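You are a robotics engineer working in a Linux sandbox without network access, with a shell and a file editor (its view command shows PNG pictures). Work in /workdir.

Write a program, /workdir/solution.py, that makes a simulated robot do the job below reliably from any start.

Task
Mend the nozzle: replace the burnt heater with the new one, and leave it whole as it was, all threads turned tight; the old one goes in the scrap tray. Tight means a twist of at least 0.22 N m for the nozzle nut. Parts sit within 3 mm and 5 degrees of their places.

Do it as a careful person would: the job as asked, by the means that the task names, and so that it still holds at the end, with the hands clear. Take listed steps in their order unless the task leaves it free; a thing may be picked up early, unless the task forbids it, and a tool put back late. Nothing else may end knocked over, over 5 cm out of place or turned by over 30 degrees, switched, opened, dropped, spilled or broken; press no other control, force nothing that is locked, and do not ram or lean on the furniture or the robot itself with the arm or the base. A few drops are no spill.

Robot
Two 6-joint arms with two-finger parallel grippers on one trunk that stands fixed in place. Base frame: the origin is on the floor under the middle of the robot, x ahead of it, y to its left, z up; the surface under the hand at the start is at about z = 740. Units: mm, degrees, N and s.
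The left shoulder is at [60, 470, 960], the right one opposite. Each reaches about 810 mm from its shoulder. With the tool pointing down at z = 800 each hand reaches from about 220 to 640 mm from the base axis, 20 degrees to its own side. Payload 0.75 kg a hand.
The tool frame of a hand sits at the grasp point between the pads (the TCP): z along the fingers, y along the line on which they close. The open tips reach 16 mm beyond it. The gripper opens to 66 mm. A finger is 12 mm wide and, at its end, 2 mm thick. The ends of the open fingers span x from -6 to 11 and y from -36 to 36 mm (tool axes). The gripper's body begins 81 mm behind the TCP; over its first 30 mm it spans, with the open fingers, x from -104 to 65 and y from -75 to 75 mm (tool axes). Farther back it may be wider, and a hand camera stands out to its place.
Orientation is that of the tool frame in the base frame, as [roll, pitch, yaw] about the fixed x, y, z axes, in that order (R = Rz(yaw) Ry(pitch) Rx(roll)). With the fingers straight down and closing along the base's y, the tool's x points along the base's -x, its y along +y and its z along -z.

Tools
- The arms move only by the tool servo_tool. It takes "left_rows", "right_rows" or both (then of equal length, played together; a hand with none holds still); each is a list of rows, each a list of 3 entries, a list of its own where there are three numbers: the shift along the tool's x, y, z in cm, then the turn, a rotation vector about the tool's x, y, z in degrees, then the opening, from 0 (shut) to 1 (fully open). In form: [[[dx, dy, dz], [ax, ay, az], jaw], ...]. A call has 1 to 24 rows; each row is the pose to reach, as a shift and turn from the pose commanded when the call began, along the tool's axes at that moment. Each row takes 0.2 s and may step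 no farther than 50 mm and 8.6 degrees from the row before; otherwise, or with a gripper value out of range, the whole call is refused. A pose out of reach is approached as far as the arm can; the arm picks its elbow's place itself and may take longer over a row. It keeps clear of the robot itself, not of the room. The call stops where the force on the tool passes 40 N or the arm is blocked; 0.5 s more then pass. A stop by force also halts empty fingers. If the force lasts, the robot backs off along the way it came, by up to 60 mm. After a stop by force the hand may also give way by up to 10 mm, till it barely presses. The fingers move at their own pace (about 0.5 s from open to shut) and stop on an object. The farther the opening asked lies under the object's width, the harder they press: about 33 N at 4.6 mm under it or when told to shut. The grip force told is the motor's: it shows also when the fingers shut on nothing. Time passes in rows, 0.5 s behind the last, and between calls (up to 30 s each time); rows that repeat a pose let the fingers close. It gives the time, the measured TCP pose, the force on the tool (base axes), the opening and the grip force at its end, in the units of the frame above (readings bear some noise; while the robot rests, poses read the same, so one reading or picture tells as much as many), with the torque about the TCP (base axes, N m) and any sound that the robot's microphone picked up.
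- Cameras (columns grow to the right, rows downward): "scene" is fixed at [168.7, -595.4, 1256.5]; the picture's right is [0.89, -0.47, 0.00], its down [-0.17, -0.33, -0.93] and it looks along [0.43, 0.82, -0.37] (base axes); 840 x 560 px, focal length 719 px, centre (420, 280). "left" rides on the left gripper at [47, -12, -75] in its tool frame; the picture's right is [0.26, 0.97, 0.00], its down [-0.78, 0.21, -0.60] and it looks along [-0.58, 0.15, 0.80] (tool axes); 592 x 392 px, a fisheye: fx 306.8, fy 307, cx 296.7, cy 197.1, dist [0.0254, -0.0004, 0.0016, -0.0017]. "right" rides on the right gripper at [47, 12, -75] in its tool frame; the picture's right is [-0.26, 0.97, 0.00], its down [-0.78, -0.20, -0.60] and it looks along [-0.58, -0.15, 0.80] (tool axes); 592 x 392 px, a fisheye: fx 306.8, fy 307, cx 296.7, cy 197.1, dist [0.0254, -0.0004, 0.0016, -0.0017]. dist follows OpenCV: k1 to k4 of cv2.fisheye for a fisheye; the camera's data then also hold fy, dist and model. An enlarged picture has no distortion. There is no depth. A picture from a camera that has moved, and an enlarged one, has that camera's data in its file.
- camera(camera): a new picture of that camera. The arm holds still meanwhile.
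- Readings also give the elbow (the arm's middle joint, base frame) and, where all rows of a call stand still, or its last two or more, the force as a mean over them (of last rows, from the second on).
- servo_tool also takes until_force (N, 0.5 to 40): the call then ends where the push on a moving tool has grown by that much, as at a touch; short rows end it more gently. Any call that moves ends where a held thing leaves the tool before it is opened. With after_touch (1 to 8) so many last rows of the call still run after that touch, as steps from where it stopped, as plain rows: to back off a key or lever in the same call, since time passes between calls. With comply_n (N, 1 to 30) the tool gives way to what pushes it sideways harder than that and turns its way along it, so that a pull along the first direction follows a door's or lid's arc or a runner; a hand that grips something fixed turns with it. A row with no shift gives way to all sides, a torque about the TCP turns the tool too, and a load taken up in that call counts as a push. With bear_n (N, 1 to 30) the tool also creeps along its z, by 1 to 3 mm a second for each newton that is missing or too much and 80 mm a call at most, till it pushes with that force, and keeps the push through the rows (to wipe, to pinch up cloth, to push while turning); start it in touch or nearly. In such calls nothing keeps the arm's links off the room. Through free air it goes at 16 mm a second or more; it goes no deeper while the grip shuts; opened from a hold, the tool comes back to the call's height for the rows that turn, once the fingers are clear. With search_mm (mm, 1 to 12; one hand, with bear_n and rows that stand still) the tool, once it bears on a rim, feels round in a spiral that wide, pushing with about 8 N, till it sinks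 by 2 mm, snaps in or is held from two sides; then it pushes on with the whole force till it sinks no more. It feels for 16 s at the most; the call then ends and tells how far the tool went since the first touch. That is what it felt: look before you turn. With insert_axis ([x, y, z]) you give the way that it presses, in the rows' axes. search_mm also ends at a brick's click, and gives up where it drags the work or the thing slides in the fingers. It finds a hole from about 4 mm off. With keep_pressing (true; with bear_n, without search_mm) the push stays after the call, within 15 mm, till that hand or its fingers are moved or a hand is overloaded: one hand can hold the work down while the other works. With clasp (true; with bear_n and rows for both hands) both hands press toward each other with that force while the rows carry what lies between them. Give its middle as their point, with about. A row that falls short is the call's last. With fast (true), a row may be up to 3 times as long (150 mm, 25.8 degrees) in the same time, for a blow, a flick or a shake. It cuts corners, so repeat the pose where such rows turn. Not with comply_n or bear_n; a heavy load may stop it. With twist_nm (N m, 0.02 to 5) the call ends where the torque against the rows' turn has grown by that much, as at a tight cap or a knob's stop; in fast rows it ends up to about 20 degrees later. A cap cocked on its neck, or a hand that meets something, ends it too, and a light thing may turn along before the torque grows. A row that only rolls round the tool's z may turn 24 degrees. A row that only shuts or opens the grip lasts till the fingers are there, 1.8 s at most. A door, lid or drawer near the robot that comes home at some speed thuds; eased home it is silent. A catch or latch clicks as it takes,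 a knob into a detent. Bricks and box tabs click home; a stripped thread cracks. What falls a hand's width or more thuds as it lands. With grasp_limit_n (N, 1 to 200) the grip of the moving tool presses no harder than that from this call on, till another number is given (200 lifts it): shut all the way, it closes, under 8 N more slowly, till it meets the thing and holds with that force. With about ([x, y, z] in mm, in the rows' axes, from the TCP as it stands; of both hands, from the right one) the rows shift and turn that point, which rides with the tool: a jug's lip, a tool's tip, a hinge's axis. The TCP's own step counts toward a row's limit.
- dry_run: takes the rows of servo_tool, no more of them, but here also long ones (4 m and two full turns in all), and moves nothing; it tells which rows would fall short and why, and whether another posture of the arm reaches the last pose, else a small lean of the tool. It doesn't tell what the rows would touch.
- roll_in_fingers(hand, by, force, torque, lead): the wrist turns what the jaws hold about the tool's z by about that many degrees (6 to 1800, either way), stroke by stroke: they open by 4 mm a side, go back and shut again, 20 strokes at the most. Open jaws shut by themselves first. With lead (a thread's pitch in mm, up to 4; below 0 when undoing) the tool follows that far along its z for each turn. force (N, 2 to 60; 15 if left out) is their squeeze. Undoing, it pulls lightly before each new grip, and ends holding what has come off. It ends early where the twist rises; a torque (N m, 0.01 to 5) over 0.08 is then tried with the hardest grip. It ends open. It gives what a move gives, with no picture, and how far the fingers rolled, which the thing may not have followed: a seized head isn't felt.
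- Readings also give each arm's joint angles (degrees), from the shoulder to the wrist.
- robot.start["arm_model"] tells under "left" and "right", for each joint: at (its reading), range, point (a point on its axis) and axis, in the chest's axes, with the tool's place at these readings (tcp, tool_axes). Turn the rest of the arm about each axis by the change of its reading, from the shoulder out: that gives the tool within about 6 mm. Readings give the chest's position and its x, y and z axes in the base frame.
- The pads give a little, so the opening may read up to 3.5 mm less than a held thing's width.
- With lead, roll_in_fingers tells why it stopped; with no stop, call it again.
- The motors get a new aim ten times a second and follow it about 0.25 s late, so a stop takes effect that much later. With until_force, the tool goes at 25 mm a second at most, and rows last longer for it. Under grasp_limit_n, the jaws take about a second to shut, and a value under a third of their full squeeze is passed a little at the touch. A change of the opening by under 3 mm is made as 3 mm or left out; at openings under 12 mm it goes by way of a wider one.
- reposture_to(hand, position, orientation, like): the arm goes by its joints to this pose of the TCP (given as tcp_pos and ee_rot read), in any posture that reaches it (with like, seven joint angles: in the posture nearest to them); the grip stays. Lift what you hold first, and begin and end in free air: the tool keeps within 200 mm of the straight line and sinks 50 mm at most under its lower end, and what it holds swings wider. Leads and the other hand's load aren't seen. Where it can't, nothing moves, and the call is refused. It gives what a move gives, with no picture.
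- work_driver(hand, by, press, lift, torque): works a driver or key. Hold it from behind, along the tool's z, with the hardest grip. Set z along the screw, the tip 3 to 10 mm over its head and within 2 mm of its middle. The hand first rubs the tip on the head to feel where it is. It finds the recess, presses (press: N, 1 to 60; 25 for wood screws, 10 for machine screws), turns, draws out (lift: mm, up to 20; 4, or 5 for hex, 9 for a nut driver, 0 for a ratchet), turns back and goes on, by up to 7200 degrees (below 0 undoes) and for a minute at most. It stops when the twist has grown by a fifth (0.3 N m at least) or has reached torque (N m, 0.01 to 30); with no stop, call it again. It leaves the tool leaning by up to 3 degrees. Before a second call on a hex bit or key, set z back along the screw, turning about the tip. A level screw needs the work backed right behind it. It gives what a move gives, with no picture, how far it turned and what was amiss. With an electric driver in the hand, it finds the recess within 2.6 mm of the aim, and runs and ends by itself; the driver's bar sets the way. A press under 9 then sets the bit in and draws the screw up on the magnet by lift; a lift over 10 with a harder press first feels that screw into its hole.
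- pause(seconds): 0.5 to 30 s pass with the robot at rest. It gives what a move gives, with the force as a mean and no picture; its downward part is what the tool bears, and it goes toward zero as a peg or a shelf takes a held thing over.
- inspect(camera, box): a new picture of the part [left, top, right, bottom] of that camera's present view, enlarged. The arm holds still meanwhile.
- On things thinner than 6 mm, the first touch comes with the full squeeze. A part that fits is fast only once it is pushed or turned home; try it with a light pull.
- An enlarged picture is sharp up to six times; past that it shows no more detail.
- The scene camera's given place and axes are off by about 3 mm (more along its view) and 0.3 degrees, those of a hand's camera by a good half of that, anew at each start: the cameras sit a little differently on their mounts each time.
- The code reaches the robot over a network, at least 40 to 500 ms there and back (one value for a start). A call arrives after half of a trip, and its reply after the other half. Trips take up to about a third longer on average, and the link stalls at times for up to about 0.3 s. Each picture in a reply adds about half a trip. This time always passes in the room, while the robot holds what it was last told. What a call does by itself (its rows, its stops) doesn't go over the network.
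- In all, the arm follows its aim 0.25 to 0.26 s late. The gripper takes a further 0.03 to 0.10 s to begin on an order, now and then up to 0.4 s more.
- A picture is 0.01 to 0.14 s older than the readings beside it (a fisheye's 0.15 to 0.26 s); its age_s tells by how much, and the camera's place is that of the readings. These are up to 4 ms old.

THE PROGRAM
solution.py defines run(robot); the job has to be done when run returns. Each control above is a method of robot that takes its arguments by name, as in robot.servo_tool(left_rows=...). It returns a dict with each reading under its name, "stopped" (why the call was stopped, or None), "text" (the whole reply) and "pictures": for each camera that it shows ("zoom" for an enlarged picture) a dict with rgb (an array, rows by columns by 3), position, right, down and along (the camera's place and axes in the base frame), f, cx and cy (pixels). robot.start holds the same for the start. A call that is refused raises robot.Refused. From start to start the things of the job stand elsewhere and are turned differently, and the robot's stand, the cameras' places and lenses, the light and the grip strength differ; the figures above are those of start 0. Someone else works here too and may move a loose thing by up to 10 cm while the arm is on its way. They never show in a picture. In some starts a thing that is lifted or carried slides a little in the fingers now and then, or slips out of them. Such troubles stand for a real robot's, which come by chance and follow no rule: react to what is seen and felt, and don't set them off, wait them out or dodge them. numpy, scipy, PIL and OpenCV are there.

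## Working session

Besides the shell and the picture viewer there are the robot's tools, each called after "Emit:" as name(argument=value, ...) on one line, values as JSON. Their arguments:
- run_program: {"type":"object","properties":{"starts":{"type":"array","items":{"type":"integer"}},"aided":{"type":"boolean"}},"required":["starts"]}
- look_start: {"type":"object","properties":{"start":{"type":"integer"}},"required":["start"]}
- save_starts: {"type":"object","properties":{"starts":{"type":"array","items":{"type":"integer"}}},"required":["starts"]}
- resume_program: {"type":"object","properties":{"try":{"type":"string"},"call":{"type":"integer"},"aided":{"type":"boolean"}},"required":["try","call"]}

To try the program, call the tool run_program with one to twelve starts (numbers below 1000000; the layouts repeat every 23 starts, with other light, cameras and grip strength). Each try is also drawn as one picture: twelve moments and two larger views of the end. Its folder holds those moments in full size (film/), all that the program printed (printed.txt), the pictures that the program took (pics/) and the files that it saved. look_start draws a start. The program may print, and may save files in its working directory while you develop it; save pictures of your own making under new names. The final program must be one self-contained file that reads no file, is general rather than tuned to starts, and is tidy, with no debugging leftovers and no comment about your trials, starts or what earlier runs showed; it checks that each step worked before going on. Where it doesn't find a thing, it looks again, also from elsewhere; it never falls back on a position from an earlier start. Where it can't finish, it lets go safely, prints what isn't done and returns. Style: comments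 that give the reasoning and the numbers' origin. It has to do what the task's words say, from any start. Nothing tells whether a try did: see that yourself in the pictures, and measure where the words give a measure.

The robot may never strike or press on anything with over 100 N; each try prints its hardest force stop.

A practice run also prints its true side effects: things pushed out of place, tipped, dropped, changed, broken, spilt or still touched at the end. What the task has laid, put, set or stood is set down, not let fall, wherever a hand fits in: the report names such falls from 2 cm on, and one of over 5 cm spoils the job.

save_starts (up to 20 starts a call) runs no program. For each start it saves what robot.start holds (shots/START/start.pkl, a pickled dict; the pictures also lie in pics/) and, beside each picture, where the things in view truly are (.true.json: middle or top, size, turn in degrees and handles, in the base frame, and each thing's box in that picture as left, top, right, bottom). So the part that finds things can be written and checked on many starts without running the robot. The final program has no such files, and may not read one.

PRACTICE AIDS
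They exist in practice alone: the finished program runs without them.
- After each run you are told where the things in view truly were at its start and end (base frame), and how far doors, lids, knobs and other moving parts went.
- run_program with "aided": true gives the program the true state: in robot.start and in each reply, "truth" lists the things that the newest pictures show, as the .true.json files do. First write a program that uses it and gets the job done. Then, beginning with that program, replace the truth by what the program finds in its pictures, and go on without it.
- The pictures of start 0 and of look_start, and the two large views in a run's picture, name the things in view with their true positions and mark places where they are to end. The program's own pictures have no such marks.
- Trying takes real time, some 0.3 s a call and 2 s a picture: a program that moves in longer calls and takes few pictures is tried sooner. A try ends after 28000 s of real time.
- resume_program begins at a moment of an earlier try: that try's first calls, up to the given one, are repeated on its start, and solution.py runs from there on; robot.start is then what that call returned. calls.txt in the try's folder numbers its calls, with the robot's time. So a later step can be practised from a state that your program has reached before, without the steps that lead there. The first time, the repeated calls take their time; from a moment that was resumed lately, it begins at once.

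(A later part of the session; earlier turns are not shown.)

```bash
cd /workdir; cat src/c_arm.py
```

```text
# ---------------------------------------------------------------- arm

UPPER, FORE, HAND = 305.8, 300.0, 200.0  # link lengths from the arm model; HAND is wrist to TCP
REACH = 588.0  # shoulder to wrist; the robot stops following a little beyond this
# Joint ranges (waist, shoulder, elbow, forearm roll, wrist pitch, wrist roll) with some margin;
# the wrist pitch also keeps clear of the stretched wrist and of the hand meeting the forearm.
RANGE = np.array([[-120, -45, 20, -100, 15, -165], [120, 79, 150, 100, 106, 165]])
# Command minus reading for a joint that is falling (first row) or rising: friction and weight.
# They hold with the wrist 420 mm out; the shoulder's 2.2 degrees between the two are 20 mm at the hand.
LAG = np.array([[-0.09, -2.45, -0.78, -0.08, -0.15, -0.1], [0.14, -0.2, 0.05, 0.08, 0.22, 0.1]])
STILL = np.array([0.02, 0.07, 0.04, 0.05, 0.05, 0.2])  # joint steps too small to be worth making
DOWN = np.diag([-1.0, 1.0, -1.0])  # fingers down, camera on the -x side
FULL_OPENING = 66.0


def hand_turn(heading, tilt):
    """Fingers down, then leaning by `tilt` toward the compass heading; the camera is behind them."""
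    return turn(Z, heading) @ DOWN @ turn(Y, -tilt)


def finger_hulls(opening):
    """Both fingers in the tool frame, as wedges traced from the hand camera's pictures."""
    sections = ((17, -3, 9, 4), (-45, -12, 28, 26), (-62, -14, 34, 32))  # z, x from, x to, thickness
    return [np.array([(x, side * (opening / 2 + y), z) for z, low, high, thick in sections
                      for x in (low, high) for y in (0, thick)], float) for side in (1, -1)]


# The gripper's body as the description gives it, the camera, and the way up to the wrist.
HAND_HULL = np.array([(x, y, z) for x in np.linspace(-104, 65, 8) for y in np.linspace(-75, 75, 7) for z in (-81, -111)]
                     + [(47 + x, y, -70) for x in (-20, 20) for y in (-32, 0, 32)]
                     + [(x, y, z) for x in (-55, 0, 55) for y in (-45, 0, 45) for z in (-140, -170, -200, -230)], float)


def eased(count):
    """Shares of a way for `count` rows, starting and ending gently."""
    return (1 - np.cos(np.pi * np.arange(1, count + 1) / count)) / 2


def row_count(a, b, pace):
    """Rows for an eased move whose fastest row goes `pace` mm or a sixth as many degrees."""
    return max(1, int(np.ceil(1.57 * max(np.linalg.norm(b.p - a.p), 6 * np.linalg.norm(rotvec(b.R @ a.R.T))) / pace)))


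class Arm:
    """One arm with its gripper and camera.

    reading is the pose that the motors report, pose the true one as last calibrated, and
    command the pose last asked for, from which the robot counts the rows of a call.  The robot
    doesn't tell its command, so that is only an estimate while the arm is not in_step.
    """

    def __init__(self, robot, side):
        self.robot, self.side = robot, side
        self.shoulder = np.add(robot.start["chest position"], robot.start["arm_model"][side]["point"][1])
        self.error = Pose(np.zeros(3))  # true against read pose, in axes that turn with the waist
        self.calibrated = False
        self.jaw, self.held = 1.0, None
        self.barred = []  # poses on the way to which the arm was stopped
        self.note(robot.start)
        self.command, self.in_step = self.neutral(), False
        self.lens = Camera(robot.start["pictures"][side]).moved(self.reading.inverse())

    def note(self, reply):
        rotation = Rotation.from_euler("xyz", reply[self.side + "_ee_rot"], degrees=True)
        self.reading = Pose(reply[self.side + "_tcp_pos"], rotation.as_matrix())
        self.opening = reply[self.side + "_opening"]
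        self.twist = self.reading.axis @ reply[self.side + "_torque"]
        self.posture = list(reply[self.side + "_joint angles"])

    # Geometry

    def joints(self, pose):
        wrist = pose.p - HAND * pose.axis - self.shoulder
        bend = np.arccos(np.clip((wrist @ wrist - UPPER ** 2 - FORE ** 2) / (2 * UPPER * FORE), -1, 1))
        lean = (np.arctan2(np.hypot(wrist[0], wrist[1]), wrist[2])
                - np.arctan2(FORE * np.sin(bend), UPPER + FORE * np.cos(bend)))
        m = (turn(Z, bearing(wrist)) @ turn(Y, np.degrees(lean + bend))).T @ pose.R
        return np.r_[bearing(wrist), np.degrees([lean, bend, np.arctan2(m[1, 2], m[0, 2]), np.arccos(m[2, 2]),
                                                 np.arctan2(m[2, 1], -m[2, 0])])]

    def pose_at(self, joints):
        pose = Pose(self.shoulder)
        for angle, axis, length in zip(joints, (Z, Y, Y, Z, Y, Z), (0, UPPER, FORE, 0, HAND, 0)):
            pose = pose @ Pose(np.zeros(3), turn(axis, angle)) @ Pose(length * Z)
        return pose

    def heading(self, point):
        return bearing(point - self.shoulder)

    def as_true(self, pose):
        waist = turn(Z, self.heading(pose.p))
        return Pose(pose.p + waist @ self.error.p, waist @ self.error.R @ waist.T @ pose.R)

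    def as_read(self, pose):
        waist = turn(Z, self.heading(pose.p - turn(Z, self.heading(pose.p)) @ self.error.p))
        return Pose(pose.p - waist @ self.error.p, waist @ self.error.R.T @ waist.T @ pose.R)

    @property
    def pose(self):
        return self.as_true(self.reading)

    def correct(self, motion):
        """Take it that the hand truly is where this motion brings its supposed pose."""
        true, waist = motion @ self.pose, turn(Z, self.heading(self.reading.p))
        self.error = Pose(waist.T @ (true.p - self.reading.p), waist.T @ true.R @ self.reading.R.T @ waist)
        self.calibrated = True

    def stretch(self, pose):
        return np.linalg.norm(pose.p - HAND * pose.axis - self.shoulder)

    def reaches(self, pose, spare):
        """Whether the arm gets to a pose with so many millimetres, and a fifth as many degrees, to spare."""
        read = self.as_read(pose)
        joints = self.joints(read)
        return min(REACH - self.stretch(read), *5 * (joints - RANGE[0]), *5 * (RANGE[1] - joints)) > spare

    def shuns(self, pose):
        return any(np.linalg.norm(pose.p - other.p) < 90 and np.linalg.norm(rotvec(pose.R @ other.R.T)) < 8
                   for other in self.barred)

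    def aim(self, pose):
        """Joint angles for a true pose, short of their stops; beyond its reach the hand leans outward."""
        read = self.as_read(pose)
        across = turn(Z, self.heading(read.p)) @ -Y
        for _ in range(200):
            if self.stretch(read) < REACH:
                return np.clip(self.joints(read), RANGE[0] - 8, RANGE[1] + 8)
            read = read.turned(turn(across, 0.2), read.p)
        raise Trouble("a pose is out of reach")

    def fingers(self):
        return [self.pose(hull) for hull in finger_hulls(self.opening)]

    def load(self):
        """The held part where it is in the room."""
        return Body(self.held.shape, self.pose @ self.held.pose)

    def holds(self):
        """Whether the opening fits the held part.  The pads give, so it reads about 1 mm under the width."""
        return self.held is not None and abs(self.opening - (2 * self.held.shape.radius - 1)) < 2.5

    # Motion

    def call(self, rows, end, **options):
        """Play rows that end at the command `end`; returns why they were stopped, if they were."""
        try:
            reply = self.robot.servo_tool(**{self.side + "_rows": rows}, **options)
        except self.robot.Refused as refusal:
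            raise Trouble(f"the {self.side} arm refused a move: {refusal}") from refusal
        self.note(reply)
        self.command = end
        fell_short = [line for line in reply["text"].splitlines() if "out of reach" in line]
        stopped = reply["stopped"] or " ".join(fell_short) or None
        if stopped:  # the robot has put its command back to about where the hand got
            self.command, self.in_step = self.neutral(), False
        return stopped

    def get_in_step(self):
        """Ask outright for the pose that the hand is at, so that the robot's command is known again."""
        pose = self.neutral()
        angles = Rotation.from_matrix(pose.R).as_euler("xyz", degrees=True)
        with contextlib.suppress(self.robot.Refused):  # too near to things; the estimate must do till later
            reply = self.robot.reposture_to(hand=self.side, position=pose.p.tolist(), orientation=angles.tolist(),
                                            like=self.posture)
            self.note(reply)
            self.command, self.in_step = pose, not reply["stopped"]

    def send(self, commands):
        steps = [self.command]
        for pose in commands:  # no row may go over 50 mm or 8.6 degrees
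            last, count = steps[-1], row_count(steps[-1], pose, 75)
            steps += [last.towards(pose, (k + 1) / count) for k in range(count)]
        for first in range(1, len(steps), 24):
            part = steps[first:first + 24]
            shifts = [self.command.inverse() @ pose for pose in part]
            stopped = self.call([[(s.p / 10).tolist(), rotvec(s.R).tolist(), self.jaw] for s in shifts], part[-1])
            if stopped:
                if "held thing" not in stopped:
                    self.barred.append(self.as_true(commands[-1]))
                raise Trouble(f"the {self.side} arm did not get there ({stopped})")

    def lags(self, joints):
        """The farther out the wrist is, the more the shoulder has to lift and the more the arm sags."""
        out = np.sin(np.radians([joints[1], joints[1] + joints[2]])) @ [UPPER, FORE]
        lag = LAG.copy()
        lag[0, 1] += np.interp(out, [300, 420, 590], [0.85, 0, -0.25])
        lag[1, 1] += np.interp(out, [300, 420, 590], [0.15, 0, -0.25])
        lag[1, 2] += np.interp(out, [480, 590], [0, -0.25])
        return lag

    def neutral(self):
        """The command in the middle of the friction, at which the hand stays and pushes on nothing."""
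        at = self.joints(self.reading)
        return self.pose_at(at + self.lags(at).mean(0))

    def follow(self, aims):
        """Run through joint angles, each joint led by the lag that belongs to its direction."""
        at = self.joints(self.reading)
        lag, commands = self.joints(self.command) - at, []
        for aim in aims:
            moving = np.abs(aim - at) > STILL
            lag = np.where(moving, np.where(aim > at, *self.lags(aim)[::-1]), lag)
            if not commands:  # take up the friction first, so that all joints start together
                commands.append(at + lag)
            at = np.where(moving, aim, at)
            commands.append(at + lag)
        self.send([self.pose_at(joints) for joints in commands + commands[-1:]])

    def line(self, start, goal, pace):
        return [self.aim(start.towards(goal, share)) for share in eased(row_count(start, goal, pace))]

    def move(self, *goals, pace=18.0):
        """Go through true poses in straight lines."""
        self.follow([aim for a, b in zip((self.pose, *goals), goals) for aim in self.line(a, b, pace)])

    def settle(self, goal, within):
        """Come down on a pose till the hand is within so many millimetres of it sideways.

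        Most of a miss is chance, so the hand mainly tries again; only what the tries have
        in common is offset, soonest in height.  The waist alone can be nudged reliably.
        """
        waist, misses, trim = turn(Z, self.heading(goal.p)), [], np.zeros(3)
        for _ in range(7):
            miss = waist.T @ (goal.p - self.pose.p)
            if abs(miss[2]) < 2 and np.hypot(miss[0], miss[1]) < within:
                return
            if abs(miss[2]) < 2 and abs(miss[0]) < 0.8 * within:
                self.move(self.pose.shifted(miss[1] * waist @ Y))
                continue
            aim = goal.shifted(waist @ trim)
            self.move(*([aim] if miss[2] < -8 else [aim.shifted(10 * Z), aim]), pace=8)
            misses.append(waist.T @ (aim.p - self.pose.p))
            trim = np.sum(misses, axis=0) / (len(misses) + np.array([2, 2, 0.5]))

    def press(self, goal, depth):
        """Lower the hand to `depth` mm under a pose; how far above that pose it was held up.

        The soft arm pushes with about 0.8 N for each millimetre that it falls short.
        """
        self.move(goal.shifted(-depth * Z), pace=6)
        return self.pose.p[2] - goal.p[2]

    def relax(self):
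        self.send([self.neutral()])

    def set_jaw(self, opening, **options):
        self.jaw = min(1.0, opening / FULL_OPENING)
        self.call([[[0, 0, 0], [0, 0, 0], self.jaw]] * 2, self.command, **options)

    def roll(self, degrees, advance=0.0, pace=23.5, **options):
        """Turn the wrist alone, clockwise as seen from behind, and advance along the fingers.

        Returns why it was stopped, if it was.
        """
        count = int(np.ceil(abs(degrees) / pace))
        for first in range(0, count, 24):
            shares = np.arange(1, min(24, count - first) + 1) / count
            rows = [[[0, 0, advance / 10 * share], [0, 0, degrees * share], self.jaw] for share in shares]
            end = self.command @ Pose(advance * shares[-1] * Z, turn(Z, degrees * shares[-1]))
            stopped = self.call(rows, end, **options)
            if stopped:  # at a twist, the robot puts back only the roll of its command
                self.command = self.pose_at([*self.joints(end)[:5], self.joints(self.reading)[5]])
                return stopped
        return None

    # Pictures

    def view(self, points=None, margin=0.0):
        """A picture by the hand's camera, enlarged to these points if any, with the fingers masked."""
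        if points is None:
            picture = self.robot.camera(camera=self.side)["pictures"][self.side]
        else:
            box = self.lens.moved(self.pose).box(points, margin)
            picture = self.robot.inspect(camera=self.side, box=box)["pictures"]["zoom"]
        view = View(picture)
        self.reading = view.pose @ self.lens.pose.inverse()  # the joints may have crept since the last reply
        return view.moved(self.pose @ self.reading.inverse()).masked(self.fingers())
```

```bash
cd /workdir; cat src/d_job.py
```

```text
# ---------------------------------------------------------------- the bench

LIKELY, SURE = 0.3, 0.48  # support for a closer look, and to trust a fit; right fits get 0.55 to 0.85
WHOLE = 0.6  # share of a loose part's outline that has to be in view
RESTING = ((20, 20, 0.3), (0.05, 0.05, 10))  # leeway of a thing that rests on the table
SEAT = {OLD_HEATER: RING_TOP, NEW_HEATER: RING_TOP, COVER: RING_TOP, NUT: NUT_FREE}
POST_TILT = 15  # lean of the hand at the post: enough for reach, little enough to see the base
DECK = Body(Shape("deck", [Solid((200, 600), 0, 98)]), Pose([-17, 0, TABLE]))  # the robot's own, in front of its trunk


def standing(shape, point):
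    return Body(shape, Pose([point[0], point[1], TABLE]))


def lying(shape, point, direction):
    """A part on its side, its top toward a compass direction."""
    body = standing(shape, point).turned(turn(Z, direction) @ turn(Y, 90))
    return body.shifted((shape.radius - shape.height / 2) * Z)


def postures(shape, point):
    """The outlines that a thing at rest on the table can have."""
    if shape.round:
        return [standing(shape, point)] + [lying(shape, point, a) for a in range(0, 180, 15)]
    return [standing(shape, point).turned(turn(Z, a)) for a in range(0, 180, 15)]


def is_upright(body):
    return body.pose.axis[2] > 0.95


def spread(a, b):
    """Distance of two points seen from above."""
    return np.linalg.norm((a - b)[:2])


class Clutter:
    """What stands on the table besides the known things, as far as pictures from above have shown it.

    A thing also hides the table behind it, so only what no picture shows as bare counts.  Its
    height doesn't show; it is taken to be somewhat over that of the tallest part.
    """
    step, shape = 5, Shape("clutter", [Solid(5, 0, 85)])
    places = MIDDLE + grid(700, step)
    side = round(np.sqrt(len(places)))

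    def __init__(self):
        self.seen, self.bare = np.zeros((2, self.side, self.side), bool)
        self.gaps = np.full(self.bare.shape, np.inf)

    def enter(self, view):
        # Far places show too inexactly, and those next to the deck lie in its shadow.
        clear = (np.linalg.norm(self.places - view.pose.p, axis=1) < 650) & (DECK.distance(self.places) > 85)
        pixels = view.project(self.places).reshape(self.side, self.side, 2)
        seen = view.shows(pixels) & clear.reshape(self.side, self.side)
        hits = seen & view.cluttered(pixels, 0.6)  # the edges of shadows are weaker
        # Blurring drops the grain and widens a thing by what two pictures may disagree.
        taken = cv2.GaussianBlur(hits.astype(np.float32), (0, 0), 10 / self.step) > 0.15
        self.seen |= seen
        self.bare |= seen & ~taken
        self.gaps = self.step * cv2.distanceTransform((self.bare | ~self.seen).astype(np.uint8), cv2.DIST_L2, 5)

    def distance(self, points):
        cells = np.clip(np.round((points - self.places[0]) / self.step).astype(int), 0, self.side - 1)
        return np.maximum(self.gaps[cells[:, 0], cells[:, 1]], points[:, 2] - TABLE - self.shape.height)


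class Bench:
    """What is known of the things on the table, and the ways to look at them and move among them."""

    def __init__(self, robot):
        self.robot = robot
        self.arms = [Arm(robot, "left"), Arm(robot, "right")]
        self.arm = None  # the one at work; the other rests
        self.scene_lens, self.scene_error = Camera(robot.start["pictures"]["scene"]), Pose(np.zeros(3))
        self.base = None  # pose of the nozzle's plate
        self.stack = {COVER: RING_TOP, OLD_HEATER: RING_TOP, NUT: NUT_SEAT}
        self.loose, self.clutter = {}, Clutter()
        self.last_place = {}  # where a hand last had or saw a thing
        self.looks = 0  # from above, counted to vary them

    @property
    def nozzle(self):
        hidden = HEATERS if COVER in self.stack else ()
        return Body(nozzle_shape({s: z for s, z in self.stack.items() if s not in hidden}), self.base)

    def on_post(self, shape, height):
        return Body(shape, Pose(self.base(height * Z)))

    def bodies(self, but=()):
        known = [DECK, *self.loose.values()] + ([self.nozzle] if self.base else [])
        return [body for body in known if body.shape not in but]

    def obstacles(self, but=()):
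        return [self.clutter, *self.bodies(but)]

    def nearest_arm(self, point):
        return min(self.arms, key=lambda arm: spread(arm.shoulder, point))

    # Moving

    def clearance(self, tool):
        """How near the hand at this pose, with its load, comes to the table and the known things."""
        hulls = [HAND_HULL, *finger_hulls(FULL_OPENING)] + ([self.arm.held.points()] if self.arm.held else [])
        points = tool(np.concatenate(hulls))
        return min([points[:, 2].min() - TABLE] + [body.distance(points).min() for body in self.obstacles()])

    def travel(self, goal):
        """Go up, across by the joints and down, as high as the things on the way ask for.

        Longer ways are high enough for a load to clear unknown things as tall as the parts.
        """
        if not self.arm.in_step:
            self.arm.get_in_step()
        arm, start = self.arm, self.arm.pose
        if row_count(start, goal, 30) < 3:
            return arm.move(goal)
        lowest = TABLE + (140 if spread(start.p, goal.p) > 150 else 0)
        for height in np.clip(max(start.p[2], goal.p[2]), lowest, TABLE + 250) + np.arange(0, 260, 20):
            up, over = (pose.shifted(max(0, height - pose.p[2]) * Z) for pose in (start, goal))
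            first, last = arm.aim(up), arm.aim(over)
            count = max(row_count(up, over, 30), int(np.abs(last - first).max() / 4))
            across = [first + share * (last - first) for share in eased(count)]
            if all(self.clearance(arm.as_true(arm.pose_at(joints))) > 22 for joints in across):
                return arm.follow(arm.line(start, up, 30) + across + arm.line(over, goal, 30))
        raise Trouble("there is no free way for the hand")

    def rest(self):
        """Draw the hand back and up, clear of the work, the other arm and the scene camera's view."""
        heading = -62 * np.sign(self.arm.shoulder[1])
        self.travel(Pose(self.arm.shoulder + turn(Z, heading) @ [300, 0, 120], hand_turn(heading, 0)))

    def use(self, arm):
        if arm is not self.arm:
            self.rest()
            self.arm, arm.in_step = arm, False  # a stop of one arm resets the command of both
        if self.base and not arm.calibrated:
            self.view_nozzle()

    def stand_off(self, point, short, height, tilt):
        """Bring the hand to a look-out short of a point.  The farther it must stay, the more it leans."""
        heading, away = self.arm.heading(point), spread(point, self.arm.shoulder)
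        radius = np.clip(away - short, 260, 500)
        tilt = np.clip(tilt + np.degrees(np.arctan2(away - short - radius, height + 150)), -10, 25)
        place = self.arm.shoulder + turn(Z, heading) @ X * radius
        self.travel(Pose([*place[:2], TABLE + height], hand_turn(heading, tilt)))

    # Looking

    def scene(self, points=None, margin=0.0):
        """A picture by the scene camera, enlarged to these points if any."""
        if points is None:
            picture = self.robot.camera(camera="scene")["pictures"]["scene"]
        else:
            box = self.scene_lens.moved(self.scene_error).box(points, margin)
            picture = self.robot.inspect(camera="scene", box=box)["pictures"]["zoom"]
        return View(picture).moved(self.scene_error)

    def look_down(self, place, aside):
        """Bring a hand's camera over a place, each time to another side of it.

        So what misled or hid behind a finger once doesn't again.
        """
        self.looks += 1
        if spread(place, self.arm.shoulder) > 680:
            self.use(self.nearest_arm(place))
        self.stand_off(place + aside * turn(Z, 137 * self.looks) @ X, 60, 300, -10)

    def outlooks(self, around=None):
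        """Bring one camera after another to bear on the table; yields the way to take its pictures."""
        near = [] if around is None else [around] * 3
        for place in near + [None] + [MIDDLE + [x, y, 0] for y in (120, -120, 400, -400) for x in (-130, 130)]:
            with another_try():
                if place is None:
                    self.rest()
                else:
                    self.look_down(place, 70)
                yield self.scene if place is None else self.arm.view

    def sight(self, look, body, slack, leeway, variants=()):
        """Fit a body that is within `slack` mm of its supposed place, in an enlarged picture."""
        view = look(body.points(), slack + 6)
        away = np.linalg.norm(body.middle - view.pose.p)
        nearer = [other for other in self.loose.values()
                  if other.shape not in (body.shape, TRAY) and np.linalg.norm(other.middle - view.pose.p) < away]
        if self.arm.held:
            nearer.append(self.arm.load())
        view = view.masked([hull for other in nearer for hull in other.hulls(1.5)])
        spacing = np.clip(slack / 6, 1.5, 4)
        guesses = [body] + sweep(view, [body, *variants], slack, spacing, 3 + len(variants) // 4)
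        return view, *best_fit(view, guesses, spacing, leeway, WHOLE if body.shape.round else 0.3)

    def examine(self, look, body, slack):
        """Fit a loose thing.  A cover or nut is taken to be the other way round where that is clearly better."""
        turned = [body.turned(turn(Z, a)) for a in (-8, 8)]
        if body.shape is TRAY:  # held to the table: its inner edges would pass for the outer ones from farther off
            down = (TABLE - body.pose.p[2]) * Z
            return self.sight(look, body.shifted(down), 25, RESTING, [other.shifted(down) for other in turned])[1:]
        leeway, variants = ((20, 20, 3), (2, 2, 10)), [body.shifted(z * Z) for z in (-8, 8)]
        view, seen, support = self.sight(look, body, slack, leeway, variants + ([] if is_upright(body) else turned))
        if seen and body.shape in (COVER, NUT):
            other, rating = best_fit(view, [seen.flipped()], 1.5, leeway, WHOLE)
            if other and rating + rate_ends(view, other) > support + rate_ends(view, seen) + 0.12:
                seen, support = other, rating
        return seen, support

    def find_nozzle(self):
        """The round stem is found first, whatever the plate's turn; then the plate."""
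        whole = nozzle_shape({COVER: RING_TOP, NUT: NUT_SEAT}, coloured=True)
        for look in self.outlooks():
            view = look()
            stems = sweep(view, [standing(Shape("stem", whole.solids[2:]), MIDDLE)], 450, 5)
            guesses = [best for stem in stems for best in shortlist(
                view, [Body(whole, stem.pose).turned(turn(Z, a)) for a in range(-90, 90, 10)], grid(8, 4), 4, 1)]
            seen, support = best_fit(view, guesses, 3, RESTING if look == self.scene else (20, 6))
            if support > SURE:
                return Pose([*seen.pose.p[:2], TABLE], turn(Z, bearing(seen.pose.R @ X)))
        raise Trouble("the nozzle was not found")

    def holds_up(self, seen, support):
        """Whether a fit is good and could be true: not inside another thing, and on the table or the nozzle's plate."""
        if not seen or not seen.shape.round:
            return support > LIKELY
        return (support > SURE and -14 < seen.points()[:, 2].min() - TABLE < 24
                and all(other.distance(seen.middle[None])[0] > 10 for other in self.bodies([seen.shape, TRAY])))

    def search(self, look, shape):
        """Fits of a loose thing, the best first; each patch of its size and colour is enlarged.

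        A lying part shows little more than two straight edges, as print does too, so it needs table round it.
        """
        known = [hull for body in self.bodies([shape, TRAY, DECK.shape])
                 for hull in body.hulls(1.5)[body.shape.name == "nozzle":]]  # a part may rest on the plate
        view, finds = look().masked(known), []
        for place in view.patches(shape):
            if not view.masked([hull for seen, _ in finds for hull in seen.hulls(4)]).shows(view.project(place)):
                continue
            first, *others = postures(shape, place)
            slack = max(0.1 * np.linalg.norm(place - view.pose.p), 0.6 * shape.radius)
            _, rough, support = self.sight(lambda *box: look(*box).masked(known), first, slack, RESTING, others)
            if support > LIKELY and (is_upright(rough) or view.table_round(rough) > 0.45):
                seen, support = self.examine(look, rough, 8)
                if self.holds_up(seen, support):
                    finds.append((seen, support))
        return [seen for seen, _ in sorted(finds, key=lambda find: -find[1])]

    def find(self, look, shape):
        """Enter a loose thing if a camera shows it; one that lies has to bear a second look from above."""
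        for seen in self.search(look, shape):
            if not is_upright(seen):
                self.look_down(seen.middle, 25)
                seen, support = self.examine(self.arm.view, seen, 30)
                if not self.holds_up(seen, support):
                    continue
            self.loose[shape] = seen
            return True
        return False

    def find_on_post(self, shape, low, high):
        """Enter a part in the stack if it shows on the post with its foot between these heights."""
        part = self.on_post(shape, low)
        view = self.arm.view(np.r_[part.points(), self.on_post(shape, high).points()], 6)
        raised = [part.shifted(z * Z) for z in np.arange(0, high - low + 1, 1.5)]
        guesses = shortlist(view, raised, grid(1.5, 1.5), 1.5, 4)
        seen, support = best_fit(view, guesses, 1.5, ((0.3, 0.3, 10), 0.3))
        self.stack.pop(shape, None)
        self.last_place[shape] = part.middle
        if support > SURE - 0.06:  # the post fills the opening, so fewer edges match
            self.stack[shape] = seen.pose.p[2] - TABLE
        note("on post", shape.name, self.stack.get(shape))
        return shape in self.stack

    def locate(self, shape):
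        """Where a thing is; a missing one is searched for."""
        if shape not in self.stack and shape not in self.loose:
            last = self.last_place.get(shape)
            if last is not None and spread(last, self.base.p) < 60:
                self.view_nozzle()
                self.find_on_post(shape, SEAT[shape] - 6, COLLAR_TOP + 2)
            if shape not in self.stack and not any(self.find(look, shape) for look in self.outlooks(last)):
                raise Missing(f"the {shape.name} was not found")
        return self.on_post(shape, self.stack[shape]) if shape in self.stack else self.loose[shape]

    def view_nozzle(self):
        self.stand_off(self.base.p, 75, 215, POST_TILT)
        self.calibrate()

    def calibrate(self, close=False):
        """Look at the nozzle and put any difference down to the arm's readings.

        close: the hand has moved little since the last look, so only its position is corrected.
        """
        arm, nozzle = self.arm, self.nozzle
        # Ever wider searches; the last covers a camera that is 6 degrees off at half a metre.
        tries = [(4, (3, 0.05))] * close + [(6, (5, 0.5)), (16, (20, 2))] * arm.calibrated + [(55, (20, 8))]
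        variants = [nozzle.shifted(z * Z).turned(turn(Z, a)) for z in (-14, 0, 14) for a in (-4, 0, 4)]
        for slack, leeway in tries:
            _, seen, support = self.sight(arm.view, nozzle, slack, leeway, variants if slack > 20 else [])
            if support > LIKELY and slack > 20:  # a first rough fit is followed by a sharper picture
                _, seen, support = self.sight(arm.view, seen, 6, leeway)
            if support > SURE:
                return arm.correct(nozzle.pose @ seen.pose.inverse())
        raise Trouble("the hand's camera does not show the nozzle as it should be")

    def fit_load(self, view, bodies, swings=range(-12, 13, 3), spacing=1.25):
        """Fit the held part, trying these poses swung between the pads and slid along them by up to 15 mm."""
        tool = self.arm.pose
        swung = [Body(body.shape, body.pose.turned(turn(tool.R @ Y, a), tool.p)) for body in bodies for a in swings]
        slides = grid(15, spacing, tool.R @ X, tool.axis)
        # The camera's mount is up to 2 mm off, so even a centred part can show to one side.
        guesses = [guess for y in (-1.6, 0, 1.6)
                   for guess in shortlist(view, swung, slides + y * tool.R @ Y, spacing, 2)]
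        return best_fit(view, bodies[:1] + guesses, 1.2, (5, 5), WHOLE - 0.05)  # the fingers hide a little more

    def measure_load(self):
        """See how the part sits in the fingers.

        If it isn't near where it was, every way in which the pads can still hold it is tried in the whole picture.
        """
        arm, load = self.arm, self.arm.load()
        if not arm.holds():
            raise Trouble(f"the fingers are {arm.opening:.0f} mm apart and don't hold the {load.shape.name}")
        seen, support = self.fit_load(arm.view(load.points(), 11), [load])
        if support < SURE:
            centred = load.shifted(arm.pose.p - load.middle)
            slid = [centred.shifted(share * load.shape.height * load.pose.axis) for share in np.linspace(-0.6, 0.6, 5)]
            rough = self.fit_load(arm.view(), slid, range(-60, 61, 5), 2.5)[0] or load
            seen, support = self.fit_load(arm.view(rough.points(), 11), [rough])
        if support < SURE:
            raise Trouble(f"the {load.shape.name} does not show in the fingers as it should")
        arm.held = Body(load.shape, arm.pose.inverse() @ seen.pose)

    def chart(self, place):
        """Look at the table round a place and enter the clutter; returns the picture."""
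        self.stand_off(place, 60, 300, -10)
        view = self.arm.view().masked(self.arm.load().hulls(3) if self.arm.held else [])
        self.clutter.enter(view.masked([hull for body in self.bodies([DECK.shape]) for hull in body.hulls(20)]))
        return view

    def chart_table(self, last_arm):
        for arm in sorted(self.arms, key=lambda arm: arm is last_arm):
            self.use(arm)
            for share in (0.8, 0.4):
                self.chart(np.array([400, share * arm.shoulder[1], TABLE]))

    def spots(self, shape, middle):
        """Bare places on the table round a point, the handiest first.

        A place needs 70 mm to the known things, for the open hand, and 42 mm of plain table in a
        picture, for the unknown ones.  The fingers hide some places, so it may take several looks.
        """
        def cost(place):  # near its shoulder an arm works with a stretched wrist and lands less surely
            return spread(place, middle) + 2 * max(0, 400 - spread(place, self.nearest_arm(place).shoulder))

        places = middle + grid(200, 25)
        room = np.min([body.distance(places + 5 * Z) for body in self.bodies([shape])], axis=0)
        unseen, bare = sorted(places[room > 70], key=cost), []
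        for _ in range(4):
            if unseen and len(bare) < 15:
                view = self.chart(unseen[0])
                bare += [place for place in unseen if view.is_bare(place, 42)]
                unseen = [place for place in unseen[1:] if not view.shows(view.project(place + grid(30, 30))).all()]
        return sorted({tuple(place): place for place in bare}.values(), key=cost)
```

```bash
cd /workdir; sed -n 1,270p src/e_steps.py
```

```text
# ---------------------------------------------------------------- moving the parts

GRIP_HEIGHT = {NUT: 21.0, COVER: 43.0, NEW_HEATER: 40.0, OLD_HEATER: 40.0}  # the tips reach 17 mm lower
APPROACH = 75.0  # from this far back along the fingers the camera sees all of a part
OVER_TIP = TIP_TOP + 14
CLEARANCE = 10.0
MARGINS = (CLEARANCE, 2.0, -9.0)  # where there is no such room, the fingers may come closer, at last even touch
# Heights of its foot at which a part meets a wider step of the nozzle.  The cover's second one
# is where its narrow top, 64 mm over its foot, meets the thread.
NARROWS = {NEW_HEATER: (THREAD_TOP, POST_TOP), COVER: (RING_TOP + NEW_HEATER.height, THREAD_TOP - 64),
           NUT: (COLLAR_TOP, THREAD_TOP)}
# Offsets (outward, sideways) for tries at such a step.  Pressing drives the hand outward, so inward comes first.
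PECKS = ((-0.2, 0), (-0.9, 0), (-0.2, 1), (-0.2, -1), (0.8, 0), (-1.8, 0), (-1, 1.6), (-1, -1.6), (1, 1.4), (1, -1.4))


def backed(tool, distance=APPROACH):
    return tool.shifted(-distance * tool.axis)


def across(heading):
    """The level line on which the fingers close when the hand faces a compass heading."""
    return turn(Z, heading) @ Y


def tool_for(body, held, line):
    """The tool pose that puts a held part at a body's place, with the fingers closing about along a line."""
    axis = body.pose.axis
    level = swing(held.pose.axis, axis)
    now, wanted = np.cross(level @ Y, axis), np.cross(line, axis)
    level = turn(axis, np.degrees(np.arctan2(np.cross(now, wanted) @ axis, now @ wanted))) @ level
    return Pose(body.pose.p - level @ held.pose.p, level)


def gripped(shape, tilt):
    """A standing part in the tool frame, as a hand that leans by `tilt` takes it."""
    return Body(shape, Pose(GRIP_HEIGHT[shape] * Z, hand_turn(0, tilt)).inverse())


def grips(body, steepest):
    """Ways to take a part, the best first.

    The gripper's body lets the hand lean by about 50 degrees near the table.  So a grip at about
    45 degrees to a part's axis can set a lying one up or lay an upturned one down, and a grip
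    across the axis can turn a lying one round.  These grips use the fingers' ends, to clear the table.
    """
    shape = body.shape
    if is_upright(body):
        tilts = [*range(POST_TILT, steepest + 1, 10)] + [0, -15] * (steepest > POST_TILT)
        return [gripped(shape, tilt) for tilt in tilts]
    tilts = (-42, 50, 90, -90, 70, -70, 110, -110) * bool(body.pose.axis[2] > -0.7) + (-132, 140, 130)
    tools = [Pose(shape.height * (0.5 + 0.15 * np.cos(np.radians(tilt))) * Z, hand_turn(0, tilt)) for tilt in tilts]
    return [Body(shape, backed(tool, 10).inverse()) for tool in tools]


def open_for(shape):
    return 2 * shape.radius + 22


Carry = collections.namedtuple("Carry", "arm body grip line goal")


class Handling(Bench):
    """Taking, carrying and putting down the round parts."""

    # Planning

    def yard(self, arm):
        """Where an arm puts parts down meanwhile: on its way to the nozzle, and within easy reach."""
        short = max(150, spread(self.base.p, arm.shoulder) - 520)
        return self.base.p - short * turn(Z, arm.heading(self.base.p)) @ X

    def is_on_post(self, body):
        return spread(body.middle, self.base.p) < 8

    def is_in_tray(self, body):
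        tray = self.loose.get(TRAY)
        return bool(tray) and (np.abs(tray.pose.inverse()(body.middle)[:2]) < TRAY.solids[0].half - 10).all()

    def rise(self, body):
        """How far a part goes straight up from its place before it is free."""
        return TABLE + OVER_TIP - body.pose.p[2] if self.is_on_post(body) else 45

    def has_room(self, tool, body, margin):
        """Whether the hand keeps clear; the fingers may enter what the part stands on or in."""
        fingers, hand = tool(np.concatenate(finger_hulls(open_for(body.shape)))), tool(HAND_HULL)
        for other in self.obstacles([body.shape]):
            own = (other.shape is TRAY and self.is_in_tray(body)
                   or other.shape.name == "nozzle" and self.is_on_post(body))
            if other.distance(hand).min() < max(margin, 2) or (not own and other.distance(fingers).min() < margin):
                return False
        under_part = body.points()[:, 2].min() - fingers[:, 2].min()
        return hand[:, 2].min() > TABLE + max(margin, 2) and under_part < 4.5 - margin / 2

    def line_for(self, arm, body, held, margin):
        """A line for the fingers to close on with which the hand can come, hold the part here and lift it; or None."""
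        axis = body.pose.axis
        if abs(axis[2]) < 0.7:
            slopes_of_line = (0, 10, -10, 20, -20)  # more would have the lower finger on the table
            lines = [turn(axis, a) @ across(bearing(axis) + half) for a in slopes_of_line for half in (0, 180)]
        else:
            turns = (0, 15, -15, 30, -30, 50, -50, 75, -75, 100, -100, 130, -130)
            lines = [across(arm.heading(body.middle) + a) for a in turns[:5 if self.is_on_post(body) else None]]
        for line in lines:
            tool = tool_for(body, held, line)
            poses = (tool, tool.shifted(self.rise(body) * Z), backed(tool))
            if not arm.shuns(tool) and all(arm.reaches(pose, max(0, margin - 2)) and self.has_room(pose, body, margin)
                                           for pose in poses):
                return line
        return None

    def plan(self, body, goals, margin=CLEARANCE, suits=lambda goal: True):
        """One carry to the first goal that suits and allows it, with the best grip; or None."""
        if not goals or (self.is_on_post(goals[0]) and not is_upright(body)):
            return None
        ends = [body, body.flipped()] if body.shape in HEATERS and not is_upright(body) else [body]
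        if self.is_on_post(goals[0]):
            arms, steepest = [self.nearest_arm(self.base.p)], POST_TILT
        else:
            arms, steepest = sorted(self.arms, key=lambda arm: arm is not self.arm), 35 if self.is_on_post(body) else 55
        for grip in grips(body, steepest):
            for arm, start in itertools.product(arms, ends):
                line = self.line_for(arm, start, grip, margin)
                for goal in [] if line is None else goals:
                    if self.line_for(arm, goal, grip, CLEARANCE) is not None and suits(goal):
                        return Carry(arm, start, grip, line, goal)
        return None

    def next_carry(self, body, goals):
        """A carry to a goal, or else to a place and posture from which the goals are nearer."""
        if not is_upright(body):  # setting it up takes steep grips, which bring the gripper's body down low
            self.chart_table(self.nearest_arm(body.middle))
        direct = self.plan(body, goals)
        if direct:
            return direct
        shape, between_arms = body.shape, self.base.p * [1, 0.3, 1] - 130 * X
        spots = [spot for middle in (self.yard(self.nearest_arm(self.base.p)), between_arms)
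                 for spot in self.spots(shape, middle)[:40]]
        stood = [standing(shape, spot) for spot in spots]
        laid = [lying(shape, spot, a) for spot in spots[::4] for a in range(0, 360, 30) if not is_upright(body)]
        leads_to_goal = functools.cache(lambda place: self.plan(place, goals))
        leads_to_standing = functools.cache(lambda place: self.plan(place, stood[::4], CLEARANCE, leads_to_goal))
        for margin in MARGINS:
            carry = (self.plan(body, goals, margin) or self.plan(body, stood, margin, leads_to_goal)
                     or self.plan(body, laid, margin, leads_to_standing))
            if carry:
                return carry
        self.loose.pop(shape, None)  # the fit may have misled, so it is looked for again
        raise Trouble(f"the {shape.name} is out of reach")

    # Doing

    def confirm(self, body, slack):
        """A loose thing as the hand's camera shows it now."""
        self.loose.pop(body.shape, None)
        seen, support = self.examine(self.arm.view, body, slack)
        if support < (SURE if body.shape.round else LIKELY):
            raise Trouble(f"the {body.shape.name} is not where it was")
        self.loose[body.shape], self.last_place[body.shape] = seen, seen.middle
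        if seen.pose.axis @ body.pose.axis < 0.9:
            raise Trouble(f"the {body.shape.name} lies another way round")
        return seen

    def take(self, body, grip, line):
        arm, shape = self.arm, body.shape
        arm.jaw = 1.0
        self.travel(backed(tool_for(body, grip, line)))
        if self.is_on_post(body):
            self.calibrate()
        else:  # it may have been moved, so the last look comes just before the fingers pass its top
            body = self.confirm(body, 30)
            arm.jaw = open_for(shape) / FULL_OPENING
            arm.move(backed(tool_for(body, grip, line), 52))
            body = self.confirm(body, 8)
        arm.settle(tool_for(body, grip, line), 1.2)
        self.stack.pop(shape, None)
        self.loose.pop(shape, None)
        arm.held = Body(shape, arm.pose.inverse() @ body.pose)
        arm.set_jaw(0, grasp_limit_n=200)
        if not arm.holds():
            raise Trouble(f"the fingers closed to {arm.opening:.0f} mm and missed the {shape.name}")
        self.lift(self.rise(body))

    def lift(self, rise):
        """Go straight up, a short way first, so that a part that is still fast isn't tugged at.

        With a free part the hand stays up to 9 mm under its aim; held fast, it gives by a quarter of the way.
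        """
        arm, start, load = self.arm, self.arm.pose, self.arm.load()
        arm.move(start.shifted(24 * Z), pace=8)
        if self.is_on_post(load) and arm.pose.p[2] < start.p[2] + 11:
            self.let_go()
            raise Stuck(f"the {load.shape.name} does not come up")
        arm.move(start.shifted(max(rise, 24) * Z), pace=14)
        self.measure_load()
        if self.is_on_post(arm.load()) and self.rise(arm.load()) > 8:  # it slid and is still round the tip
            arm.move(arm.pose.shifted(self.rise(arm.load()) * Z), pace=14)

    def let_go(self):
        """Open without a jerk and back off along the fingers; returns the part where it was left."""
        arm = self.arm
        arm.relax()
        left, arm.held = arm.load(), None
        self.last_place[left.shape] = left.middle
        arm.set_jaw(open_for(left.shape) - 4)
        arm.move(backed(arm.pose))
        arm.set_jaw(FULL_OPENING)
        return left

    def aim_at(self, goal):
        for margin in MARGINS:
            line = self.line_for(self.arm, goal, self.arm.held, margin)
            if line is not None:
                return line
        raise Trouble(f"as the {goal.shape.name} sits in the fingers, the hand can't bring it there")

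    def stand(self, place):
        """Set the held part down by touch."""
        arm, line, into_tray = self.arm, self.aim_at(place), self.is_in_tray(place)
        self.travel(tool_for(place.shifted(55 * Z), arm.held, line))
        self.measure_load()
        if into_tray:
            tray = self.loose[TRAY]
            place = place.shifted((self.confirm(tray, 25).middle - tray.middle) * [1, 1, 0])
        tool = tool_for(place, arm.held, line)
        arm.move(tool.shifted(45 * Z), tool.shifted(14 * Z), pace=10)
        if arm.pose.p[2] > tool.p[2] + 24:
            raise Trouble(f"something is in the way of the {place.shape.name}")
        if not any(arm.press(tool, depth) > 4 - depth for depth in (6, 12, 18, 24)):
            raise Trouble(f"the {place.shape.name} did not meet the table")
        self.confirm(place.shifted(self.let_go().middle - place.middle), 20)
        if into_tray:
            self.confirm(self.loose[TRAY], 25)

    def thread_on(self, seat):
        """Lower the held part over the post, with a fresh aim before each narrow place."""
        arm, shape, line = self.arm, seat.shape, self.aim_at(seat)

        def at(height, offset=(0, 0)):
            aside = offset[0] * np.cross(line, Z) + offset[1] * line
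            return tool_for(self.on_post(shape, height).shifted(aside), arm.held, line)

        if arm.held.distance(5 * Z[None])[0] > 0:  # under 11 mm of the fingers' length is left on it
            raise Trouble(f"the {shape.name} has slid to the fingers' ends")
        self.travel(at(OVER_TIP + 4))
        self.measure_load()
        self.calibrate()
        arm.settle(at(TIP_TOP + 3), 1.5)
        for level in NARROWS[shape]:
            for offset in PECKS:
                if abs(arm.load().pose.p[2] - TABLE - level - 5) > 3:
                    arm.move(at(level + 5), pace=8)
                self.measure_load()
                self.calibrate(close=True)
                arm.settle(at(level + 4, offset), 0.6)
                short = arm.press(at(level, offset), 9)
                note("peck", shape.name, level, offset, short, arm.load().pose.p - self.base.p)
                if short < -3:
                    break
            else:
                raise Trouble(f"the {shape.name} does not go over the post")
        if arm.pose.p[2] > at(SEAT[shape] + 16).p[2]:
            arm.move(at(SEAT[shape] + 10), pace=10)
        for depth in (7, 14):
            short = arm.press(at(SEAT[shape]), depth)
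            note("seat", short)
            if short < 2.5:
                break
        self.let_go()
```

```bash
cd /workdir; sed -n 271,530p src/e_steps.py
```

```text
        self.calibrate()
        self.find_on_post(shape, SEAT[shape] - 6, SEAT[shape] + 24)

    def parking(self, shape):
        return [standing(shape, spot) for spot in self.spots(shape, self.yard(self.arm))[:15]]

    def set_aside(self, uprights):
        """Set the held part down at one of these places, standing or lying as its seat in the fingers allows."""
        arm, shape = self.arm, self.arm.held.shape
        self.measure_load()
        places = [place for upright in uprights
                  for place in [upright] + [lying(shape, upright.middle, a) for a in range(0, 360, 45)]]
        for margin, place in itertools.product(MARGINS, places):
            if self.line_for(arm, place, arm.held, margin) is not None:
                return self.stand(place)
        raise Trouble(f"the hand can't set the {shape.name} down as it holds it")

    def lower_by_touch(self, spot):
        """Lower the held part, however it hangs, till it or the fingers meet the table."""
        tool = Pose(spot, hand_turn(self.arm.heading(spot), POST_TILT))
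        self.travel(tool.shifted(120 * Z))
        for height in range(100, 11, -8):  # from the cover held by its very end down to the bare fingers
            if self.arm.press(tool.shifted(height * Z), 0) > 7:
                return

    def recover(self):
        """Get the hand empty: after a mishap it may still hold a part, or have lost it."""
        arm = self.arm
        if arm.holds():
            arm.relax()
            arm.move(arm.pose.shifted(max(0, self.rise(arm.load())) * Z), pace=10)
            places = self.parking(arm.held.shape)
            if not places:
                raise Trouble(f"there is no place to set the {arm.held.shape.name} down")
            with another_try():
                self.set_aside(places)
            if arm.holds():
                self.lower_by_touch(places[0].pose.p)
        if arm.held:
            self.let_go()

    def bring(self, shape, places, arrived):
        """Carry a part, in as many stages as it takes, till it is seen to have arrived at one of its places."""
        for _ in range(20):
            with another_try():
                self.recover()
                self.clutter = Clutter()  # a lost part may have been taken for some
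                body = self.locate(shape)
                if arrived(body):
                    return
                carry = self.next_carry(body, places(shape))
                note("bring", shape.name, carry.arm.side, "tilt", angle_between(carry.grip.pose.axis, -Z), "from", body.middle, body.pose.axis, "to", carry.goal.middle, carry.goal.pose.axis)
                self.use(carry.arm)
                self.take(carry.body, carry.grip, carry.line)
                if self.is_on_post(carry.goal):
                    self.thread_on(carry.goal)
                else:
                    self.stand(carry.goal)
        raise Trouble(f"the {shape.name} could not be brought to its place")


# ---------------------------------------------------------------- the job

STROKE = 150.0  # the wrist rolls between minus and plus this
LEAD = PITCH * 2 * STROKE / 360
TURNING_HEIGHT = 23.0  # over the nut's foot; the tips then stay 6 mm clear of the wider cover
# The wrist reads up to 0.08 N m with nothing to turn, which must not count toward the task's 0.22.
# The aim is nearly twice the task's figure; the fingers slip before they could do much more.
ENOUGH_TWIST, AIMED_TWIST = 0.22 + 0.08, 0.46


class Job(Handling):
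    nut_shift = np.zeros(3)  # where the fingers feel the nut, against where the camera shows it

    def survey(self):
        for self.arm in sorted(self.arms, key=lambda arm: abs(arm.pose.p[1])):
            self.rest()
        self.base = self.find_nozzle()
        for shape in (TRAY, NEW_HEATER):
            self.loose.update({shape: seen for seen in self.search(self.scene, shape)[:1] if is_upright(seen)})
        self.use(self.nearest_arm(self.base.p))
        # The arm knows its place better than the scene camera does, so the map is moved to suit it.
        shift = (self.arm.reading.p - self.arm.pose.p) * [1, 1, 0]
        self.base, self.scene_error = self.base.shifted(shift), Pose(shift)
        self.loose = {shape: body.shifted(shift) for shape, body in self.loose.items()}
        self.arm.correct(Pose(shift))
        for shape in (TRAY, NEW_HEATER):  # nothing is taken apart unless these are at hand
            self.last_place[shape] = self.locate(shape).middle

    def nut_tool(self, height):
        grip = Body(NUT, Pose(TURNING_HEIGHT * Z, DOWN).inverse())
        return tool_for(self.on_post(NUT, height).shifted(self.nut_shift), grip, across(self.arm.heading(self.base.p)))

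    def feel_nut(self):
        """The shut fingers have drawn the soft arm to the nut's middle along their line; aim there from now on."""
        pose = self.arm.pose
        line = pose.R @ Y * [1, 1, 0]
        self.nut_shift = np.clip(self.nut_shift + 0.8 * line * (line @ (pose.p - self.base.p - self.nut_shift)), -6, 6)

    def nut_height(self):
        """Look at the nut from just above it; the hand is then ready to come down on it."""
        self.use(self.nearest_arm(self.base.p))
        self.arm.jaw = 1.0
        self.travel(self.nut_tool(NUT_SEAT + 45))
        for _ in range(2):  # the nut is part of the yardstick, so a surprise asks for a second look
            supposed = self.stack[NUT]
            self.calibrate()
            if not self.find_on_post(NUT, NUT_SEAT - 4, NUT_FREE + 10):
                raise Trouble("the nut does not show on the nozzle")
            if abs(self.stack[NUT] - supposed) < 1:
                break
        return self.stack[NUT]

    def wind_to(self, angle):
        self.arm.set_jaw(2 * NUT.radius + 14)
        self.arm.roll(angle - self.arm.joints(self.arm.command)[5])

    def grip_nut(self, height, angle):
        """Centre the hand on the nut with the wrist at this angle, and shut it."""
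        arm, tool, self.stack[NUT] = self.arm, self.nut_tool(height), height
        self.wind_to(angle)
        arm.settle(tool @ Pose(np.zeros(3), turn(Z, angle - arm.aim(tool)[5])), 1.0)
        arm.set_jaw(0, grasp_limit_n=200)
        note("grip", arm.pose.p - self.base.p, arm.opening, self.nut_shift)
        if abs(arm.opening - (2 * NUT.radius - 1)) > 2.5:
            raise Trouble(f"the fingers closed to {arm.opening:.0f} mm, not on the nut")
        self.feel_nut()

    @contextlib.contextmanager
    def round_nut(self, height):
        """Have the fingers round the nut, and take them off it again whatever happens."""
        try:
            self.arm.settle(self.nut_tool(height + 6), 1.5)
            self.calibrate(close=True)
            yield
        finally:
            self.arm.relax()
            self.wind_to(0)
            self.arm.move(self.nut_tool(NUT_SEAT + 45))

    def undo(self, height):
        """Turn the nut back by what is left of the thread, and by a turn more."""
        with self.round_nut(height):
            for stroke in range(max(2, round((NUT_FREE + PITCH - height) / LEAD + 0.25))):
                self.grip_nut(min(height + stroke * LEAD, NUT_FREE), STROKE)
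                self.arm.roll(-2 * STROKE, -LEAD)
                self.feel_nut()
                note("stroke", stroke, self.arm.pose.p - self.base.p, self.arm.opening, self.arm.twist)

    def unscrew(self):
        """Undo the nut till it is seen to have come up by the thread's length."""
        for _ in range(6):
            with another_try():
                if not self.is_on_post(self.locate(NUT)):
                    return
                height = self.nut_height()
                if height > NUT_FREE - 1.5:
                    return
                self.undo(height)
        raise Trouble("the nut did not come undone")

    def take(self, body, grip, line):
        """A nut that falls back on the thread can catch in it again; then it is undone for the next try."""
        try:
            super().take(body, grip, line)
        except Stuck:
            if body.shape is NUT and self.is_on_post(self.locate(NUT)):
                self.undo(self.nut_height())
            raise

    def tighten(self):
        """Turn on in small steps; the greatest twist that the nut has borne.

        The twist grows by about 0.02 N m a degree and scatters by 0.03, so two readings are averaged.
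        """
        arm, most = self.arm, 0.0
        for _ in range(20):
            before = arm.twist
            arm.roll(1.5)
            note("tighten", arm.twist, arm.joints(arm.reading)[5], arm.joints(arm.command)[5], arm.pose.p - self.base.p, arm.opening)
            most = max(most, -(before + arm.twist) / 2)
            if most > AIMED_TWIST:
                break
        return most

    def run_down(self, height):
        """Screw the nut on till it resists, then tighten it, with a fresh grip if the fingers slip; the twist reached."""
        arm, twists = self.arm, []
        for stroke in range(10):
            self.grip_nut(max(height - stroke * LEAD, NUT_SEAT), -STROKE)
            # At 40 degrees a second the wrist stops before the twist has grown much further.
            stopped = arm.roll(2 * STROKE - 30, LEAD, pace=8, twist_nm=0.14)
            self.feel_nut()
            note("stroke", stroke, arm.pose.p - self.base.p, arm.opening, arm.twist, arm.joints(arm.reading)[5], stopped)
            if stopped or -arm.twist > 0.15:
                twists.append(self.tighten())
                if twists[-1] > AIMED_TWIST or sum(twist > ENOUGH_TWIST for twist in twists) == 3:
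                    break
        return max(twists, default=0.0)

    def screw(self):
        """Tighten the nut, and see that it is down on the cover and not just jammed."""
        twist = 0.0
        for _ in range(6):
            with another_try():
                self.fit(NUT)
                height = self.nut_height()
                if height < NUT_SEAT + 1.5 and twist > ENOUGH_TWIST:
                    return
                with self.round_nut(height):
                    twist = self.run_down(height)
        raise Trouble("the nut did not get tight")

    def take_off(self, shape):
        self.bring(shape, self.parking, lambda body: is_upright(body) and not self.is_on_post(body))

    def scrap(self):
        def places(shape):
            tray = self.locate(TRAY).pose
            offsets = sorted(grid(1, 1, 16 * X, 32 * Y), key=np.linalg.norm)  # the open fingers still clear the walls
            return [standing(shape, tray(offset)).shifted(TRAY_FLOOR * Z) for offset in offsets]

        self.bring(OLD_HEATER, places, lambda body: self.locate(TRAY) and self.is_in_tray(body))

    def fit(self, shape):
        """Put a part on the post; it has to show within 2.5 mm of its seat, where the task allows 3."""
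        self.bring(shape, lambda _: [self.on_post(shape, SEAT[shape])],
                   lambda _: self.stack.get(shape, np.inf) < SEAT[shape] + 2.5)

    def steps(self):
        return [("find the things", self.survey),
                ("unscrew the nut", self.unscrew),
                ("take the nut off", lambda: self.take_off(NUT)),
                ("take the cover off", lambda: self.take_off(COVER)),
                ("put the burnt heater in the tray", self.scrap),
                ("fit the new heater", lambda: self.fit(NEW_HEATER)),
                ("fit the cover", lambda: self.fit(COVER)),
                ("put the nut on", lambda: self.fit(NUT)),
                ("tighten the nut", self.screw)]


def run(robot):
    job = Job(robot)
    steps = job.steps()
    try:
        while steps:
            steps[0][1]()
            steps.pop(0)
        print("Done: the heater is replaced and the nut is tight.")
    except Trouble as trouble:
        print(f"Stopped, since {trouble}. Not done: {'; '.join(name for name, _ in steps)}.")
    for _ in range(4):  # whatever happened, a held part is set down and the hand drawn clear
        with another_try():
            job.recover()
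            return job.rest()
```

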